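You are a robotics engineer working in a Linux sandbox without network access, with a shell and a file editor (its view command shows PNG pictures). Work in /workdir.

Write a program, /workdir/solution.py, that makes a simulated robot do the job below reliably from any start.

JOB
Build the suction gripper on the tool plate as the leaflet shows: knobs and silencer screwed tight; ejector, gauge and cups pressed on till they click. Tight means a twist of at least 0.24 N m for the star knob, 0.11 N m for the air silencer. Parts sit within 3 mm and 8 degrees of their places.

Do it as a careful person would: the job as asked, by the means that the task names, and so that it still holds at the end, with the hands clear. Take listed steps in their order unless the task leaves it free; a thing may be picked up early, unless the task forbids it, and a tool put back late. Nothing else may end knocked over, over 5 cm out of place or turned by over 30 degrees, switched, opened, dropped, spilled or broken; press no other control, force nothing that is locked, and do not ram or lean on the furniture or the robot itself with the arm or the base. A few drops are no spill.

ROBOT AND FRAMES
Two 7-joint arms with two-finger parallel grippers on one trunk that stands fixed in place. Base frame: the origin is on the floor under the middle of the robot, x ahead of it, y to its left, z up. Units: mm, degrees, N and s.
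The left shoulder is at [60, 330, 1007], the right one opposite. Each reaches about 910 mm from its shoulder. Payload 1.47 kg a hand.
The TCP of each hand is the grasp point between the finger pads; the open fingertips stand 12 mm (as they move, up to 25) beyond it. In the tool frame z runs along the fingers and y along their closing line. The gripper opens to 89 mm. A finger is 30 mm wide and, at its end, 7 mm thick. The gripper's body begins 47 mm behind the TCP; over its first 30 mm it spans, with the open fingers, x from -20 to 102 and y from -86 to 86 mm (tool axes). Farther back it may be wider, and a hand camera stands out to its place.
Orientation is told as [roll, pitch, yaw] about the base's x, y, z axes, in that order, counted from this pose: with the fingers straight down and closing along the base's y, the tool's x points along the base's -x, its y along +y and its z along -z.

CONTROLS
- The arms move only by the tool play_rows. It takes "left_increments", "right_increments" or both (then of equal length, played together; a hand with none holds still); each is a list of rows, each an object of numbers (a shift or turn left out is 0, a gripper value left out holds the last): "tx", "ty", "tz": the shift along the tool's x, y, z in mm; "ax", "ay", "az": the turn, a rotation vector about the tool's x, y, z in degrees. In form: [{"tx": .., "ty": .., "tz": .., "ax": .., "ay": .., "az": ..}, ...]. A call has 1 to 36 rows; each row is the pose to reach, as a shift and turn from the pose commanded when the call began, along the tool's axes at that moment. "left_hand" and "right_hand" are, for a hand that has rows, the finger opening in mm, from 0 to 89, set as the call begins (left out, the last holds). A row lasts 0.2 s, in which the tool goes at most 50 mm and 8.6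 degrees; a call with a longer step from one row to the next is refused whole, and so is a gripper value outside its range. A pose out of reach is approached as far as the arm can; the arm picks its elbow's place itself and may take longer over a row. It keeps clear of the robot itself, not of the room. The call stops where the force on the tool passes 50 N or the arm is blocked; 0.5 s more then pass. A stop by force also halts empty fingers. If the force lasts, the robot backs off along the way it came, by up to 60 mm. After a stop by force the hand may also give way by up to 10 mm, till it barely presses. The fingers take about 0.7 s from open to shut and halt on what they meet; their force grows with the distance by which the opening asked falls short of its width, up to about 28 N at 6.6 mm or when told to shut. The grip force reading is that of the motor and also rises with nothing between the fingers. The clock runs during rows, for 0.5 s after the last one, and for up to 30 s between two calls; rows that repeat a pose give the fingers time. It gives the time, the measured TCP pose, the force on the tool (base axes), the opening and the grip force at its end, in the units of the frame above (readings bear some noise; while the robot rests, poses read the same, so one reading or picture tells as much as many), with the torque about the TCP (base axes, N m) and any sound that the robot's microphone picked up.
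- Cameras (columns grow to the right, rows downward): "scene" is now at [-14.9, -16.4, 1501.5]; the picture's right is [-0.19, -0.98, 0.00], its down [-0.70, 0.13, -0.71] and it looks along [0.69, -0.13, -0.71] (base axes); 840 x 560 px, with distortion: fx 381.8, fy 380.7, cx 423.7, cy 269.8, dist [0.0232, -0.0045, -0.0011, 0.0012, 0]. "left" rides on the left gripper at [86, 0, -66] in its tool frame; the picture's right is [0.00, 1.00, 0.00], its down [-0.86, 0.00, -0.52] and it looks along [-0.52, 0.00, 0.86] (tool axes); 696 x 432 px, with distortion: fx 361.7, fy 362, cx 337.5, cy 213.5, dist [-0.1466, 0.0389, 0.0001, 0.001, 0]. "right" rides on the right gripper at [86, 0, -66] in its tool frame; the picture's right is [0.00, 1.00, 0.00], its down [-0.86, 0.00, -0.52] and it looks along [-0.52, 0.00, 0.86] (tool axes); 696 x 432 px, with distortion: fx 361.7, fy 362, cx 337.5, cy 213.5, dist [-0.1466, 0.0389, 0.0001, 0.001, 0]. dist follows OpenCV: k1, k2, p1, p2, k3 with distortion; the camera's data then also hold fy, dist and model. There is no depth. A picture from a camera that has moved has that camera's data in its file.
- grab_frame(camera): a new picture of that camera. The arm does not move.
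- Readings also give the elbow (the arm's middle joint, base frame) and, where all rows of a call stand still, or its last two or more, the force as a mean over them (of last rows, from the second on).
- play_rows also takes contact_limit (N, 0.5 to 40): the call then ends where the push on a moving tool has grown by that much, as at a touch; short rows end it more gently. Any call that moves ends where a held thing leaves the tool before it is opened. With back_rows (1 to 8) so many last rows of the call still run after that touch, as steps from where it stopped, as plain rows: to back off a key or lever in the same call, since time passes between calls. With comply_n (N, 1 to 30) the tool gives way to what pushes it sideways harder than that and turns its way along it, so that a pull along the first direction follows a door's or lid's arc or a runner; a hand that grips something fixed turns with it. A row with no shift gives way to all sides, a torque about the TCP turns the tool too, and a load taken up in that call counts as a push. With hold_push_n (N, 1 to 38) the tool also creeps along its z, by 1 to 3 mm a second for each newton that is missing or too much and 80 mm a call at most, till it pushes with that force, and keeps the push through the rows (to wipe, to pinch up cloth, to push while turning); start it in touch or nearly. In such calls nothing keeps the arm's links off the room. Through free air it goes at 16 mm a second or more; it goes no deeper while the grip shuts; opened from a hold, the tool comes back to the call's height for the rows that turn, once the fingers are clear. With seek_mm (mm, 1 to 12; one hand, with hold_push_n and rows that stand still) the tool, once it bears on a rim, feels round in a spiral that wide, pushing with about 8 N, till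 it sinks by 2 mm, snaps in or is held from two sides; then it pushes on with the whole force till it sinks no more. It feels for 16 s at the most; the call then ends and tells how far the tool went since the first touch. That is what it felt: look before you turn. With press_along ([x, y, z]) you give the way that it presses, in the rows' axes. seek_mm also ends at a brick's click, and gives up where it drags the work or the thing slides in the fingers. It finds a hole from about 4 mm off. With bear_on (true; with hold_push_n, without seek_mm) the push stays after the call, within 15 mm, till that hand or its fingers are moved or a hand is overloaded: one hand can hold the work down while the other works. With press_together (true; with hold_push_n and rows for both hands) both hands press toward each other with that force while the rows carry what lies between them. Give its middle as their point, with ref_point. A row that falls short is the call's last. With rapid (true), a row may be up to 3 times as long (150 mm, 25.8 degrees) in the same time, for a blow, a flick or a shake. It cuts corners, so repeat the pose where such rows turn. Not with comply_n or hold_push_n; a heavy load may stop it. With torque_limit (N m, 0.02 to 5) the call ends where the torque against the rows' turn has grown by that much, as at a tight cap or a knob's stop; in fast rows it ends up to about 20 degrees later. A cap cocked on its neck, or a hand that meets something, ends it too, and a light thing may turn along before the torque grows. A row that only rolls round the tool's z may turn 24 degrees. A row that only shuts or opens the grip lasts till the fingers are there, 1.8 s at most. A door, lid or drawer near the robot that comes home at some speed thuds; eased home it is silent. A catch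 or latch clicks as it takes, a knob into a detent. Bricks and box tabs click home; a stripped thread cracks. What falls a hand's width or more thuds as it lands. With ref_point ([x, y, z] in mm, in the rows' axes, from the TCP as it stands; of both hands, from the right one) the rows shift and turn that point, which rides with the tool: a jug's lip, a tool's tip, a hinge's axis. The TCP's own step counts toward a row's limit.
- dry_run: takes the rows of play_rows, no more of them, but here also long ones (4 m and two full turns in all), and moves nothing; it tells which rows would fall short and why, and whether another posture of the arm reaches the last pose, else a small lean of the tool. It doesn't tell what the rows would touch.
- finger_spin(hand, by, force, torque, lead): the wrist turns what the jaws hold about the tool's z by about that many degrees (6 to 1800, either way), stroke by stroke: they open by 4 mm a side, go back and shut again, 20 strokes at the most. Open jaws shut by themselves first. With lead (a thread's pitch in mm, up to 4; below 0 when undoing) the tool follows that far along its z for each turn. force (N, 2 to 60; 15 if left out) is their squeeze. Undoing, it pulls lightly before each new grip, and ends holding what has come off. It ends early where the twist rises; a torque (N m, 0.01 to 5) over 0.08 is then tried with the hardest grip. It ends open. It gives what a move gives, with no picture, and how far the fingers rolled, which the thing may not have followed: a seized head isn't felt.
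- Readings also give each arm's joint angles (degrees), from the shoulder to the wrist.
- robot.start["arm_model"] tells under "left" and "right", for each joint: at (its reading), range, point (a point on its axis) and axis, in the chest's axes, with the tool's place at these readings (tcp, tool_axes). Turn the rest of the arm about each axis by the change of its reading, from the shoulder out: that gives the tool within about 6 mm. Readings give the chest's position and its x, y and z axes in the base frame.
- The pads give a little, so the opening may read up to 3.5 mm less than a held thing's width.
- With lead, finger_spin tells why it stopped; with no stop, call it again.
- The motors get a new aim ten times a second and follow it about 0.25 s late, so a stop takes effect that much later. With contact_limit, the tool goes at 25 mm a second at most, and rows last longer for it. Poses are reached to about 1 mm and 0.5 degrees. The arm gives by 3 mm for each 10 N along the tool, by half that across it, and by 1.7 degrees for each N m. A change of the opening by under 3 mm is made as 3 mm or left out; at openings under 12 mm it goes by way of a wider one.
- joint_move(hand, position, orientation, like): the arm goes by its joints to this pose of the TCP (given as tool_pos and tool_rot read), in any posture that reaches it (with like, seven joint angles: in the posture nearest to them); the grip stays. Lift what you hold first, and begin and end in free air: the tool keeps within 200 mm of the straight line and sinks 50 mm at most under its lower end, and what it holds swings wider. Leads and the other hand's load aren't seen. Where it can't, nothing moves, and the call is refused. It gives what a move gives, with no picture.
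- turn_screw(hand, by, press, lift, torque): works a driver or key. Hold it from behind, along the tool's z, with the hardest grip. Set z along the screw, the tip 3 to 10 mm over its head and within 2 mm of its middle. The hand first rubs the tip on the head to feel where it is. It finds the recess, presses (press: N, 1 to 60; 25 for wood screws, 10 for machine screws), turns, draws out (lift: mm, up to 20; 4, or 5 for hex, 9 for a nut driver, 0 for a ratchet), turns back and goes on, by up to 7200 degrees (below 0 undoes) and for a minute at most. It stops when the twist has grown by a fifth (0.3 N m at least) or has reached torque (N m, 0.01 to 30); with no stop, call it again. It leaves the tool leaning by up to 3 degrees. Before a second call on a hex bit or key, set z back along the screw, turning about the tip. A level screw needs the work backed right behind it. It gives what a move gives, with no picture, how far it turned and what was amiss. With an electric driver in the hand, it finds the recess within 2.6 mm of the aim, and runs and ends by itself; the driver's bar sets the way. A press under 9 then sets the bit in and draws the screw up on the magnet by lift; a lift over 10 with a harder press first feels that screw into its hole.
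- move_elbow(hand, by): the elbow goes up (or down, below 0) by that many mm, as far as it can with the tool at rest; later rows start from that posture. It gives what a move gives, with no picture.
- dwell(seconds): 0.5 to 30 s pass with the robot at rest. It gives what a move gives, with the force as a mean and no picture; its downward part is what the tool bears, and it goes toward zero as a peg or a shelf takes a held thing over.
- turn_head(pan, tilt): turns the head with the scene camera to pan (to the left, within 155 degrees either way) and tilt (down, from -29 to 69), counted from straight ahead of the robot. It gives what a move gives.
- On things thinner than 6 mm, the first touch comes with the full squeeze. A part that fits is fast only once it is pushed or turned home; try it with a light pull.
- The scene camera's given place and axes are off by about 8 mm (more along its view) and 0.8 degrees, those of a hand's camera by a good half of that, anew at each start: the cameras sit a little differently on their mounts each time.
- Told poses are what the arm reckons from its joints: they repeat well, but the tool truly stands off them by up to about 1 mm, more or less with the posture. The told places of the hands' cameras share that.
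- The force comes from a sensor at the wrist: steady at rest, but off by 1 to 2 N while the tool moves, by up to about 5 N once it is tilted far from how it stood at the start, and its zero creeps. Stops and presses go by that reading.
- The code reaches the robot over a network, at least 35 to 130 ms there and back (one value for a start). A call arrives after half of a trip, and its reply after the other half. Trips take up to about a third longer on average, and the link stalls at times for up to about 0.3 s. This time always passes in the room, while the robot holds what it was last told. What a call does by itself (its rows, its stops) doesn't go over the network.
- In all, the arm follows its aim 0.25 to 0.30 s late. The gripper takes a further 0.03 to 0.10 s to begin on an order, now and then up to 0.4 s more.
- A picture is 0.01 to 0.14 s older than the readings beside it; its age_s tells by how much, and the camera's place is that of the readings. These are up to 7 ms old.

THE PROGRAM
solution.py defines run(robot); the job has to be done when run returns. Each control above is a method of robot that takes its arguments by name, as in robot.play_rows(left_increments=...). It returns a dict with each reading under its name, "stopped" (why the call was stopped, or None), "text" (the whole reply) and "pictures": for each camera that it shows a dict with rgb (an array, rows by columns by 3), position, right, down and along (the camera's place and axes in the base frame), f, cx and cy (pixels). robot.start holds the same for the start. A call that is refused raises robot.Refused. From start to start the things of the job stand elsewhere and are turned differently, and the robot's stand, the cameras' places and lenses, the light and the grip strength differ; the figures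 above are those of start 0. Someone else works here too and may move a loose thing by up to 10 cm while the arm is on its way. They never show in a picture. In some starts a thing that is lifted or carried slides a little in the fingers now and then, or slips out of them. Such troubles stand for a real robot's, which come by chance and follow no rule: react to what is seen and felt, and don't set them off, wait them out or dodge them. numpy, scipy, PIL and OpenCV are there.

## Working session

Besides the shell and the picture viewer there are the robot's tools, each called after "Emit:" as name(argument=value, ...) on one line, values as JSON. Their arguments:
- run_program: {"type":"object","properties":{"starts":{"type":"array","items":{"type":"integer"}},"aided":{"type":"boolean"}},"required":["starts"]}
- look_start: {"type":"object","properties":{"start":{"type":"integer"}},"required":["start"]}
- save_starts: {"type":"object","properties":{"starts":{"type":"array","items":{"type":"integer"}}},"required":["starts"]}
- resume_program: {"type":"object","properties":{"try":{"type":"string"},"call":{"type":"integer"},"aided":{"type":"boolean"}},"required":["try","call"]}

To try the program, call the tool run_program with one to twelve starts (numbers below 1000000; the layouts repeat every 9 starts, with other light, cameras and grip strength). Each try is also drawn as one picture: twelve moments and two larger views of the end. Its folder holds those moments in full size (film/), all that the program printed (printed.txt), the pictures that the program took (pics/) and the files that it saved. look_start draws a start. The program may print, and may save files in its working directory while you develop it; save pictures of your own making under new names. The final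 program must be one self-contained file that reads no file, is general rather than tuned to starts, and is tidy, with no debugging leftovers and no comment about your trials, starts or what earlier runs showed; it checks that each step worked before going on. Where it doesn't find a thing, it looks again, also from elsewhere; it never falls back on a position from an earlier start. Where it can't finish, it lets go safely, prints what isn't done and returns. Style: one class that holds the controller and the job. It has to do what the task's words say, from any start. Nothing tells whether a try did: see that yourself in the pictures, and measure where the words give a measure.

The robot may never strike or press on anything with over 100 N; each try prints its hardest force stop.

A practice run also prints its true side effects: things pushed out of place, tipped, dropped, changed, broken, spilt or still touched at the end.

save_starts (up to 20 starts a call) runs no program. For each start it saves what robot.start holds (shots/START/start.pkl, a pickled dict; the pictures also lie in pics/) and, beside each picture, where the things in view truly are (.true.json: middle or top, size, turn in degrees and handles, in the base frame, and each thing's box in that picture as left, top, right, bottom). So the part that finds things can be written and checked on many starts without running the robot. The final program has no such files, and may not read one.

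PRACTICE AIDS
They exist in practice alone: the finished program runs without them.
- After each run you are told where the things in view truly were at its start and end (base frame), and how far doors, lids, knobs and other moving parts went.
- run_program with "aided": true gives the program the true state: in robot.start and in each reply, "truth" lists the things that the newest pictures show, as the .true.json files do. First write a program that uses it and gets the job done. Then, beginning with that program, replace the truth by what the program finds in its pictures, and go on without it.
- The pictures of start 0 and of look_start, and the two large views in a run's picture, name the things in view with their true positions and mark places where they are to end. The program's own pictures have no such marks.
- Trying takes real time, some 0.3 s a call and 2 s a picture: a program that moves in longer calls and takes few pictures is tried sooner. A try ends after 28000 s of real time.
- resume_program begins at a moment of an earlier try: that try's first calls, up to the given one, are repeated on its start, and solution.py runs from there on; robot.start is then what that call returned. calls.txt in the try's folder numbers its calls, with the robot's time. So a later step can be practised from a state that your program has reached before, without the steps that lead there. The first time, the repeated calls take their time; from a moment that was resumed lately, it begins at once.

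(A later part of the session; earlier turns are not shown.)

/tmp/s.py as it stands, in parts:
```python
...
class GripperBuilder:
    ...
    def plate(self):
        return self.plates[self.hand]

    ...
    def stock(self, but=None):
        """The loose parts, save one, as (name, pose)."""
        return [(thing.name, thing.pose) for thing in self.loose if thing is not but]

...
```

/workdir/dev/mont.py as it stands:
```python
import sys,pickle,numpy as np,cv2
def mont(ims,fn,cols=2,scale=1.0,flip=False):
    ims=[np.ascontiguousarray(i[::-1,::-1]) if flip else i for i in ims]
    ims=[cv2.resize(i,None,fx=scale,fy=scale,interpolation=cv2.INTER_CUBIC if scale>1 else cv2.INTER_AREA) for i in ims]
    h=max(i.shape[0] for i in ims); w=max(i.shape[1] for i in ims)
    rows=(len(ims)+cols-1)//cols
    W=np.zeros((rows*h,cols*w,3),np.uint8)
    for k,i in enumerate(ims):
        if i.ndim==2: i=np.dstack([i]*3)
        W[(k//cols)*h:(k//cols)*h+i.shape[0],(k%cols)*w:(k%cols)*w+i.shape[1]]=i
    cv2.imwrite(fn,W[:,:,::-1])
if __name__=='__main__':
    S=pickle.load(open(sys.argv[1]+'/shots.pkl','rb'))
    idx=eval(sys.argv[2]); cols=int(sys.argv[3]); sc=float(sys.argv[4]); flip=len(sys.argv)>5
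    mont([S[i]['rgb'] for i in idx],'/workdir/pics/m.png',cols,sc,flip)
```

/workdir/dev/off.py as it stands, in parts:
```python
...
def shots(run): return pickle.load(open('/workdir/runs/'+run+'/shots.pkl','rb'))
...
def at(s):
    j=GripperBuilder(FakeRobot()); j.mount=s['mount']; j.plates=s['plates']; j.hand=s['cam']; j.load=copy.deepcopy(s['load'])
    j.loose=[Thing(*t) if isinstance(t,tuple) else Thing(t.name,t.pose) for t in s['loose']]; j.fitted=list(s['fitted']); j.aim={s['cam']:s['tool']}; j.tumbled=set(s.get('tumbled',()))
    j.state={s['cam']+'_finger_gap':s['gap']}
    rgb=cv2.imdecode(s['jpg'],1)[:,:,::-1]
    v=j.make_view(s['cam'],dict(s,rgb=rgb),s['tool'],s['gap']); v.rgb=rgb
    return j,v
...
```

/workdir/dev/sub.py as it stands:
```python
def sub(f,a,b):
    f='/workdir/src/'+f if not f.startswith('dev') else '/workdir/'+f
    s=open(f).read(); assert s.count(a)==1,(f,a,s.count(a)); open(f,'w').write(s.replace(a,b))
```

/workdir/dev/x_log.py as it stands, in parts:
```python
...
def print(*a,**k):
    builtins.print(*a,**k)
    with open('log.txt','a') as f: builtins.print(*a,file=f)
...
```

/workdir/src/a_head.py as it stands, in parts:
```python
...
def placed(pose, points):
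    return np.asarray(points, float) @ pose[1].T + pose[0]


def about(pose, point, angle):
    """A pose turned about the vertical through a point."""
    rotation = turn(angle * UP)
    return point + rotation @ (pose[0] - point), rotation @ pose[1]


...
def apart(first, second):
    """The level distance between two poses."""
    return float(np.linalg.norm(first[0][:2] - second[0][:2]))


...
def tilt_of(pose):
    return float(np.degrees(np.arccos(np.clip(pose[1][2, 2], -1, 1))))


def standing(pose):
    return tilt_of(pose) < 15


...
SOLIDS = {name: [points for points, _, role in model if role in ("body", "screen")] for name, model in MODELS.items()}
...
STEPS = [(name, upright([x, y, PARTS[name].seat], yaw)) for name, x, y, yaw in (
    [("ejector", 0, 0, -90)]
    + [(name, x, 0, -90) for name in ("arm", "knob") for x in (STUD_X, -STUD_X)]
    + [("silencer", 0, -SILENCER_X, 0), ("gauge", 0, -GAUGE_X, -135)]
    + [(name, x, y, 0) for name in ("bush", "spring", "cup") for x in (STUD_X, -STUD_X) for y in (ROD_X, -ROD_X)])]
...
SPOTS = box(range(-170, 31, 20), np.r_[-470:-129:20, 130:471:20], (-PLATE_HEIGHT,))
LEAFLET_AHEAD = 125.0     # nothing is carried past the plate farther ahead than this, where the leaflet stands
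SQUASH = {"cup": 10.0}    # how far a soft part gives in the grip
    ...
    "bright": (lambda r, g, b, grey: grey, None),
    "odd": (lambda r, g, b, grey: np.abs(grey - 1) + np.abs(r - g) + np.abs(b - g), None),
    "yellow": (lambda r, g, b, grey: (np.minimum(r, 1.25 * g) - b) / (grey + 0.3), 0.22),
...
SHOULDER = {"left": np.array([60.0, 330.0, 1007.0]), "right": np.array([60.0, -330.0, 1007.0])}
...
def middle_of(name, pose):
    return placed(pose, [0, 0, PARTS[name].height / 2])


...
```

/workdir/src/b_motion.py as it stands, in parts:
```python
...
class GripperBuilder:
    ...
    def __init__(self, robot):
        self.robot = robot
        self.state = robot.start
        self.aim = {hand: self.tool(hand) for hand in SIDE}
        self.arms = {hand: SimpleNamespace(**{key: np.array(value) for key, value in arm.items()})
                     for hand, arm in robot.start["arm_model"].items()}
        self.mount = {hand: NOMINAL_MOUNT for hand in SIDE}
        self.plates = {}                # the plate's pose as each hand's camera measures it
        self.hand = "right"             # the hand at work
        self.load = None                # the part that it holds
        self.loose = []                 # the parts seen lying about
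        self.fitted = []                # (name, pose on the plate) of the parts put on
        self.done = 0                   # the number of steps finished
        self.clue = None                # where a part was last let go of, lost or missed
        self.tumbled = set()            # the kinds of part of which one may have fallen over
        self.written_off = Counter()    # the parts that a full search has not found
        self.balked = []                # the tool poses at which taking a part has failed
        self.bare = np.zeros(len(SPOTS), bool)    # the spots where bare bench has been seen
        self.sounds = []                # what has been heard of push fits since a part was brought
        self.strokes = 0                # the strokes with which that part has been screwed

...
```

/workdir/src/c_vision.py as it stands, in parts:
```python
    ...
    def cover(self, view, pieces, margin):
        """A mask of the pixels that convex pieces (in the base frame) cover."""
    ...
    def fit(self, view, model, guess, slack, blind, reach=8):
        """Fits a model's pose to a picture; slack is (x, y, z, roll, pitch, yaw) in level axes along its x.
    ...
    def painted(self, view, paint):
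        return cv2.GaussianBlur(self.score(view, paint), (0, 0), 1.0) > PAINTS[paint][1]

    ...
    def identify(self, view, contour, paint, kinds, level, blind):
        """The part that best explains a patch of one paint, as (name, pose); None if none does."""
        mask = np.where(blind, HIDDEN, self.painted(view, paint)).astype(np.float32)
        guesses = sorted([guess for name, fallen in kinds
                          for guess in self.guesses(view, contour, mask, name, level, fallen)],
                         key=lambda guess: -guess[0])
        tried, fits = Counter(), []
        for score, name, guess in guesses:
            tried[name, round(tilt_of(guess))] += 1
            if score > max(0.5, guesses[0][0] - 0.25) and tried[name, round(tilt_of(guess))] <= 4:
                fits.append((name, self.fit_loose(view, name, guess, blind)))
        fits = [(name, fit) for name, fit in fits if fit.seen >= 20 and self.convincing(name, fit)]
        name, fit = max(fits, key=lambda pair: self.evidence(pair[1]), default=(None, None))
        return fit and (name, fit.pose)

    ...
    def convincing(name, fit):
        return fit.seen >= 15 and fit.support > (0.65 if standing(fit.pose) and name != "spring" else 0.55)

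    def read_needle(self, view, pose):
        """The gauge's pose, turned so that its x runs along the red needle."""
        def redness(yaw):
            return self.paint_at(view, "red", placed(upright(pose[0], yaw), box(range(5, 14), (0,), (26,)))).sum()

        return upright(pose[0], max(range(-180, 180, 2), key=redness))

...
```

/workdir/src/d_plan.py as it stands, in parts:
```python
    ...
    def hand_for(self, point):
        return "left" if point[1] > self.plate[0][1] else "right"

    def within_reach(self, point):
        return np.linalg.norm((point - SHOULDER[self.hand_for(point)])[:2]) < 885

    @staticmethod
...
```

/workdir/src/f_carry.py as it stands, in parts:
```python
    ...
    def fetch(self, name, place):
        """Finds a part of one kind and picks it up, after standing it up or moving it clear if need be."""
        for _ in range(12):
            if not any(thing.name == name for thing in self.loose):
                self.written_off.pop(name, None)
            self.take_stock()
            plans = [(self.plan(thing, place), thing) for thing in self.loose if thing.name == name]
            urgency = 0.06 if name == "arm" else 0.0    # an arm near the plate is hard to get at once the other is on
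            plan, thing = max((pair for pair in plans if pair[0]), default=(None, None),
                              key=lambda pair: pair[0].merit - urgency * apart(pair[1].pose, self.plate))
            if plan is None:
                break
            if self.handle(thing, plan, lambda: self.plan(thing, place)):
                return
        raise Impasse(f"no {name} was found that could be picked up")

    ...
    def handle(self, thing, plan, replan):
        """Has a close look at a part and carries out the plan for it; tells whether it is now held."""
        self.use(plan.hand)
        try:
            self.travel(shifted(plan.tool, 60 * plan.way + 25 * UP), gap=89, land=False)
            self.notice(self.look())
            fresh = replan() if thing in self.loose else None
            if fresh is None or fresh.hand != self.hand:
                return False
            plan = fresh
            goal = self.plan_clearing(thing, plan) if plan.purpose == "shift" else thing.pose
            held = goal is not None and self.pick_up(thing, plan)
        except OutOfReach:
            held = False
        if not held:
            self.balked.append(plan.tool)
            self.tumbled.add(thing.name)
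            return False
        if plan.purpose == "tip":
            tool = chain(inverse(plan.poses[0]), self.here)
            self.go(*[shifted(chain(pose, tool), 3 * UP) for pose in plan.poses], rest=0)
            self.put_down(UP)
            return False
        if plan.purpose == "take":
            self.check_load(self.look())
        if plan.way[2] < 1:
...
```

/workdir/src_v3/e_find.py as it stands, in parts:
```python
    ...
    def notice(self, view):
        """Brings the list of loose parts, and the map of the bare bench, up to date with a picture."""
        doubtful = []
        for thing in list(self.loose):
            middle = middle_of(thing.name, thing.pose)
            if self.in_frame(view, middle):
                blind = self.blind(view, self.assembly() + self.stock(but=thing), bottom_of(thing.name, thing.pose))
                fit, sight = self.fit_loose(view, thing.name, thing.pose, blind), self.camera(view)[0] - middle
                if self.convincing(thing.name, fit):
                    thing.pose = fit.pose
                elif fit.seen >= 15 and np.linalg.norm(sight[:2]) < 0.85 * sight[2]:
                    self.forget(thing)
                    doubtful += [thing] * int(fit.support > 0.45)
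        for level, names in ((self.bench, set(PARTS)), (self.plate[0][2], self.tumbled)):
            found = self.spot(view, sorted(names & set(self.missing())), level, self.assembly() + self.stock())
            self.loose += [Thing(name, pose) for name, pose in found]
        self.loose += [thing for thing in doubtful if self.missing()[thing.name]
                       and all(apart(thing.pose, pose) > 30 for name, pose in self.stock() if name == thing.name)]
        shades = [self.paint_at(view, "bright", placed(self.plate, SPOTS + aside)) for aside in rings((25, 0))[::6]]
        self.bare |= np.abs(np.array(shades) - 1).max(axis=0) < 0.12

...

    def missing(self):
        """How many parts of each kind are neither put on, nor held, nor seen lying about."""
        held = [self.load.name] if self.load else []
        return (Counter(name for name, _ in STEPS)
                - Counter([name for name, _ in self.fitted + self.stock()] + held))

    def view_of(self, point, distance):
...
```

```bash
cd /workdir; python3 - <<'E'
import sys; sys.path.insert(0,'dev')
from sub import sub
sub('a_head.py','''np.abs(r - g) + np.abs(b - g), None),''','''np.abs(r - g) + np.abs(b - g), 0.36),''')
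sub('c_vision.py','''        fits = [(name, fit) for name, fit in fits if fit.seen >= 20 and self.convincing(name, fit)]
''','''        fits = [(name, fit) for name, fit in fits
                if fit.seen >= 20 and self.convincing(name, fit) and self.stands_out(view, name, fit.pose, blind)]
''')
sub('c_vision.py','''    def read_needle(self''','''    def stands_out(self, view, name, pose, blind):
        """Whether it is mostly bare bench that shows round a part."""
        pieces = [placed(pose, points) for points in SOLIDS[name]]
        ring = self.cover(view, pieces, 12) & ~self.cover(view, pieces, 3) & ~blind
        return np.sum(self.painted(view, "odd") & ring) < 0.25 * ring.sum()

    def read_needle(self''')
sub('d_plan.py','''        return np.linalg.norm((point - SHOULDER[self.hand_for(point)])[:2]) < 885
''','''        return (np.linalg.norm((point - SHOULDER[self.hand_for(point)])[:2]) < 885
                and abs(point[1] - self.plate[0][1]) < BENCH_ASIDE)
''')
sub('a_head.py','''LEAFLET_AHEAD = 125.0 ''','''BENCH_ASIDE = 635.0       # what lies farther aside from the plate is not on this bench
LEAFLET_AHEAD = 125.0 ''')
sub('a_head.py','''        self.balked = [] ''','''        self.misses = []                # (name, pose) of the parts that weren't there, or couldn't be got at
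        self.balked = [] ''')
sub('e_find.py','''        doubtful = []
''','''        unclear = []
''')
sub('e_find.py','''doubtful += [thing]''','''unclear += [thing]''')
sub('e_find.py','''for thing in doubtful if''','''for thing in unclear if''')
sub('e_find.py','''    def missing(self):
        """How many parts of each kind are neither put on, nor held, nor seen lying about."""
        held = [self.load.name] if self.load else []
        return (Counter(name for name, _ in STEPS)
                - Counter([name for name, _ in self.fitted + self.stock()] + held))
''','''    def doubted(self, thing):
        """Whether a part is seen just where one like it has been tried for in vain."""
        return any(name == thing.name and apart(pose, thing.pose) < 20 and standing(pose) == standing(thing.pose)
                   for name, pose in self.misses)

    def missing(self):
        """How many parts of each kind are neither put on, nor held, nor seen lying about beyond doubt."""
        known = [thing.name for thing in self.loose if not self.doubted(thing)] + [name for name, _ in self.fitted]
        return Counter(name for name, _ in STEPS) - Counter(known + ([self.load.name] if self.load else []))
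''')
sub('f_carry.py','''            plans = [(self.plan(thing, place), thing) for thing in self.loose if thing.name == name]
            urgency = 0.06 if name == "arm" else 0.0    # an arm near the plate is hard to get at once the other is on
            plan, thing = max((pair for pair in plans if pair[0]), default=(None, None),
                              key=lambda pair: pair[0].merit - urgency * apart(pair[1].pose, self.plate))
            if plan is None:
                break
            if self.handle(thing, plan, lambda: self.plan(thing, place)):
                return
''','''            plans = {thing: self.plan(thing, place) for thing in self.loose if thing.name == name}
            urgency = 0.06 if name == "arm" else 0.0    # an arm near the plate is hard to get at once the other is on
            thing = max(filter(plans.get, plans), default=None, key=lambda each: (
                not self.doubted(each), plans[each].merit - urgency * apart(each.pose, self.plate)))
            if thing is None:
                if all(map(self.doubted, plans)):
                    break
                self.misses += [(name, each.pose) for each in plans]
            elif self.handle(thing, plans[thing], lambda: self.plan(thing, place)):
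                return
''')
sub('f_carry.py','''            if fresh is None or fresh.hand != self.hand:
                return False
''','''            if fresh is None or fresh.hand != self.hand:
                self.misses += [(thing.name, thing.pose)] * (fresh is None)
                return False
''')
sub('f_carry.py','''            self.balked.append(plan.tool)
''','''            self.balked.append(plan.tool)
            self.misses += [(thing.name, thing.pose)] * (thing not in self.loose)
''')
E
cat > dev/t44.py <<'E'
from off import *
R=[r for f in sorted(glob.glob('/tmp/finds_0*.pkl')) for r in pickle.load(open(f,'rb'))]
cache={}; k=0
for r in R:
    if cache.get('run')!=r['run']: cache={'run':r['run'],'S':shots(r['run'])}
    if cache.get('i')!=r['i']: cache['i']=r['i']; cache['jv']=at(cache['S'][r['i']])
    j,v=cache['jv']; blind=np.unpackbits(r['blind'])[:432*696].reshape(432,696)>0
    m=middle_of(r['name'],r['pose']); ok=j.stands_out(v,r['name'],r['pose'],blind) and j.within_reach(m)
    if r['d']<14 and not ok: print('lost',r['run'],r['i'],r['name'],m.round())
    if r['da']>=30 and r['d']>14:
        k+=1
        if ok: print('kept',r['run'],r['i'],r['name'],m[:2].round(),round(tilt_of(r['pose'])),'%.2f'%r['sup'])
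print(k)
E
cd dev; OMP_NUM_THREADS=1 python3 t44.py
```

```text
kept 029_start10 13 gauge [897. -99.] 90 0.64
kept 029_start10 15 arm [747. 249.] 0 0.72
kept 029_start10 17 gauge [897. -99.] 90 0.58
lost 029_start13 7 bush [625. -94. 748.]
lost 029_start13 23 cup [ 741. -357.  759.]
lost 029_start13 28 cup [ 699. -154.  758.]
lost 029_start13 39 cup [ 698. -154.  758.]
kept 029_start15 13 silencer [735. 123.] 90 0.77
lost 030_start18 23 cup [ 739. -247.  758.]
lost 030_start18 23 cup [ 720. -363.  758.]
kept 030_start19 14 knob [888. -88.] 90 0.57
kept 030_start20 5 gauge [858.  23.] 90 0.60
kept 030_start20 13 gauge [910. 166.] 50 0.56
kept 030_start20 27 gauge [915. 180.] 90 0.56
kept 030_start20 27 gauge [891. 132.] 90 0.56
lost 030_start22 27 cup [ 698. -155.  759.]
lost 030_start22 33 cup [ 741. -358.  760.]
kept 030_start23 35 gauge [908.  98.] 50 0.57
kept 030_start24 13 gauge [741. 120.] 90 0.78
lost 030_start25 28 cup [ 687. -275.  759.]
kept 030_start26 23 cup [ 461. -176.] 87 0.81
lost 030_start26 23 cup [ 584. -196.  759.]
lost 030_start27 13 ejector [707. 366. 755.]
lost 030_start27 32 cup [ 701. -156.  760.]
kept 030_start28 5 cup [904. -71.] 87 0.61
kept 030_start28 5 silencer [893. -94.] 90 0.58
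kept 030_start28 13 gauge [ 897. -101.] 90 0.66
kept 030_start28 17 gauge [ 897. -101.] 90 0.64
kept 030_start28 20 cup [903. -71.] 87 0.62
84Traceback (most recent call last):
  File "<stdin>", line 21, in <module>
  File "/workdir/dev/sub.py", line 3, in sub
    s=open(f).read(); assert s.count(a)==1,(f,a,s.count(a)); open(f,'w').write(s.replace(a,b))
                             ^^^^^^^^^^^^^
AssertionError: ('/workdir/src/a_head.py', '        self.balked = [] ', 0)
```

```bash
cd /workdir; grep -n "balked = " src/*; python3 - <<'E'
import sys; sys.path.insert(0,'dev')
from sub import sub
import re
s=open('src/a_head.py').read(); print(repr(re.search(r'.*self.balked.*',s).group(0)) if 'self.balked' in s else 'not in head')
E
grep -n "misses\|BENCH_ASIDE\|stands_out" src/*
```

```text
src/b_motion.py:41:        self.balked = []                # the tool poses at which taking a part has failed
not in head
src/a_head.py:246:BENCH_ASIDE = 635.0       # what lies farther aside from the plate is not on this bench
src/c_vision.py:301:                if fit.seen >= 20 and self.convincing(name, fit) and self.stands_out(view, name, fit.pose, blind)]
src/c_vision.py:329:    def stands_out(self, view, name, pose, blind):
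src/d_plan.py:20:                and abs(point[1] - self.plate[0][1]) < BENCH_ASIDE)
```

```bash
cd /workdir; python3 - <<'E'
import sys; sys.path.insert(0,'dev')
from sub import sub
sub('a_head.py','np.abs(b - g), 0.36),','np.abs(b - g), 0.42),')
sub('c_vision.py','< 0.25 * ring.sum()','< 0.27 * ring.sum()')
sub('b_motion.py','''        self.balked = [] ''','''        self.misses = []                # (name, pose) of the parts that weren't there, or couldn't be got at
        self.balked = [] ''')
sub('e_find.py','''        doubtful = []
''','''        unclear = []
''')
sub('e_find.py','''doubtful += [thing]''','''unclear += [thing]''')
sub('e_find.py','''for thing in doubtful if''','''for thing in unclear if''')
sub('e_find.py','''    def missing(self):
        """How many parts of each kind are neither put on, nor held, nor seen lying about."""
        held = [self.load.name] if self.load else []
        return (Counter(name for name, _ in STEPS)
                - Counter([name for name, _ in self.fitted + self.stock()] + held))
''','''    def doubted(self, thing):
        """Whether a part is seen just where one like it has been tried for in vain."""
        return any(name == thing.name and apart(pose, thing.pose) < 20 and standing(pose) == standing(thing.pose)
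                   for name, pose in self.misses)

    def missing(self):
        """How many parts of each kind are neither put on, nor held, nor seen lying about beyond doubt."""
        known = [thing.name for thing in self.loose if not self.doubted(thing)] + [name for name, _ in self.fitted]
        return Counter(name for name, _ in STEPS) - Counter(known + ([self.load.name] if self.load else []))
''')
sub('f_carry.py','''            plans = [(self.plan(thing, place), thing) for thing in self.loose if thing.name == name]
            urgency = 0.06 if name == "arm" else 0.0    # an arm near the plate is hard to get at once the other is on
            plan, thing = max((pair for pair in plans if pair[0]), default=(None, None),
                              key=lambda pair: pair[0].merit - urgency * apart(pair[1].pose, self.plate))
            if plan is None:
                break
            if self.handle(thing, plan, lambda: self.plan(thing, place)):
                return
''','''            plans = {thing: self.plan(thing, place) for thing in self.loose if thing.name == name}
            urgency = 0.06 if name == "arm" else 0.0    # an arm near the plate is hard to get at once the other is on
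            thing = max(filter(plans.get, plans), default=None, key=lambda each: (
                not self.doubted(each), plans[each].merit - urgency * apart(each.pose, self.plate)))
            if thing is None:
                if all(map(self.doubted, plans)):
                    break
                self.misses += [(name, each.pose) for each in plans]
            elif self.handle(thing, plans[thing], lambda: self.plan(thing, place)):
                return
''')
sub('f_carry.py','''            if fresh is None or fresh.hand != self.hand:
                return False
''','''            if fresh is None or fresh.hand != self.hand:
                self.misses += [(thing.name, thing.pose)] * (fresh is None)
                return False
''')
sub('f_carry.py','''            self.balked.append(plan.tool)
''','''            self.balked.append(plan.tool)
            self.misses += [(thing.name, thing.pose)] * (thing not in self.loose)
''')
E
cd dev; OMP_NUM_THREADS=1 python3 t44.py | awk '{c[$1]++} /lost/{print} END{for(k in c)print k,c[k]}'
```

```text
84 1
kept 24
```

```bash
cd /workdir/dev; cat > t45.py <<'E'
from off import *
R=[r for f in sorted(glob.glob('/tmp/finds_0*.pkl')) for r in pickle.load(open(f,'rb'))]
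cache={}; real=[]; ph=[]
for r in R:
    if cache.get('run')!=r['run']: cache={'run':r['run'],'S':shots(r['run'])}
    if cache.get('i')!=r['i']: cache['i']=r['i']; cache['jv']=at(cache['S'][r['i']])
    j,v=cache['jv']; blind=np.unpackbits(r['blind'])[:432*696].reshape(432,696)>0
    m=middle_of(r['name'],r['pose']); pieces=[placed(r['pose'],p) for p in SOLIDS[r['name']]]
    ring=j.cover(v,pieces,12)&~j.cover(v,pieces,3)&~blind
    if not ring.any(): continue
    px=v.image[ring]; g=px.mean(axis=1); f=[np.median((px[:,0]-px[:,1])/g),np.median((px[:,0]-px[:,2])/g),np.median(g)]
    if r['d']<14: real.append(f)
    elif m[0]>850 and abs(m[1])<260: ph.append(f)
np.set_printoptions(precision=3)
print(np.percentile(real,[0,1,50,99,100],axis=0)); print(len(ph)); print(np.percentile(ph,[0,10,50,90,100],axis=0))
E
OMP_NUM_THREADS=1 python3 t45.py
```

```text
[[-0.024 -0.019  0.777]
 [-0.015 -0.013  0.808]
 [-0.001  0.     0.959]
 [ 0.012  0.023  1.023]
 [ 0.016  0.03   1.042]]
42
[[0.045 0.058 0.754]
 [0.053 0.066 0.866]
 [0.06  0.075 1.038]
 [0.07  0.08  1.092]
 [0.077 0.091 1.219]]
```

```bash
cd /workdir; ls; ls src dev | head -100; wc -l src/*
```

```text
dev
pics
runs
shots
solution.py
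src
src_v0
src_v1
src_v2
src_v3
start0
dev:
ba.py
ba1.py
ba2.py
base.py
cal.pkl
col.py
e1.py
e2.py
e3.py
e4.py
full.py
geo.py
kin.py
lint.py
m2.py
mk.sh
mont.py
odd.sh
off.py
res.sh
resume.py
seq.py
sub.py
t1.py
t10.py
t11.py
t12.py
t13.py
t14.py
t15.py
t16.py
t17.py
t18.py
t19.py
t2.py
t20.py
t21.py
t22.py
t23.py
t24.py
t25.py
t26.py
t27.py
t28.py
t29.py
t3.py
t30.py
t31.py
t32.py
t33.py
t34.py
t35.py
t36.py
t37.py
t38.py
t4.py
t40.py
t41.py
t42.py
t43.py
t44.py
t45.py
t5.py
t6.py
t7.py
t8.py
t9.py
v.py
x1.py
x2.py
x3.py
x4.py
x5.py
x6.py
x7.py
x8.py
x9.py
x_common.py
x_log.py

src:
a_head.py
b_motion.py
c_vision.py
d_plan.py
e_find.py
f_carry.py
g_join.py
z_run.py
  307 src/a_head.py
  297 src/b_motion.py
  359 src/c_vision.py
  263 src/d_plan.py
  124 src/e_find.py
  163 src/f_carry.py
  243 src/g_join.py
    4 src/z_run.py
 1760 total
```

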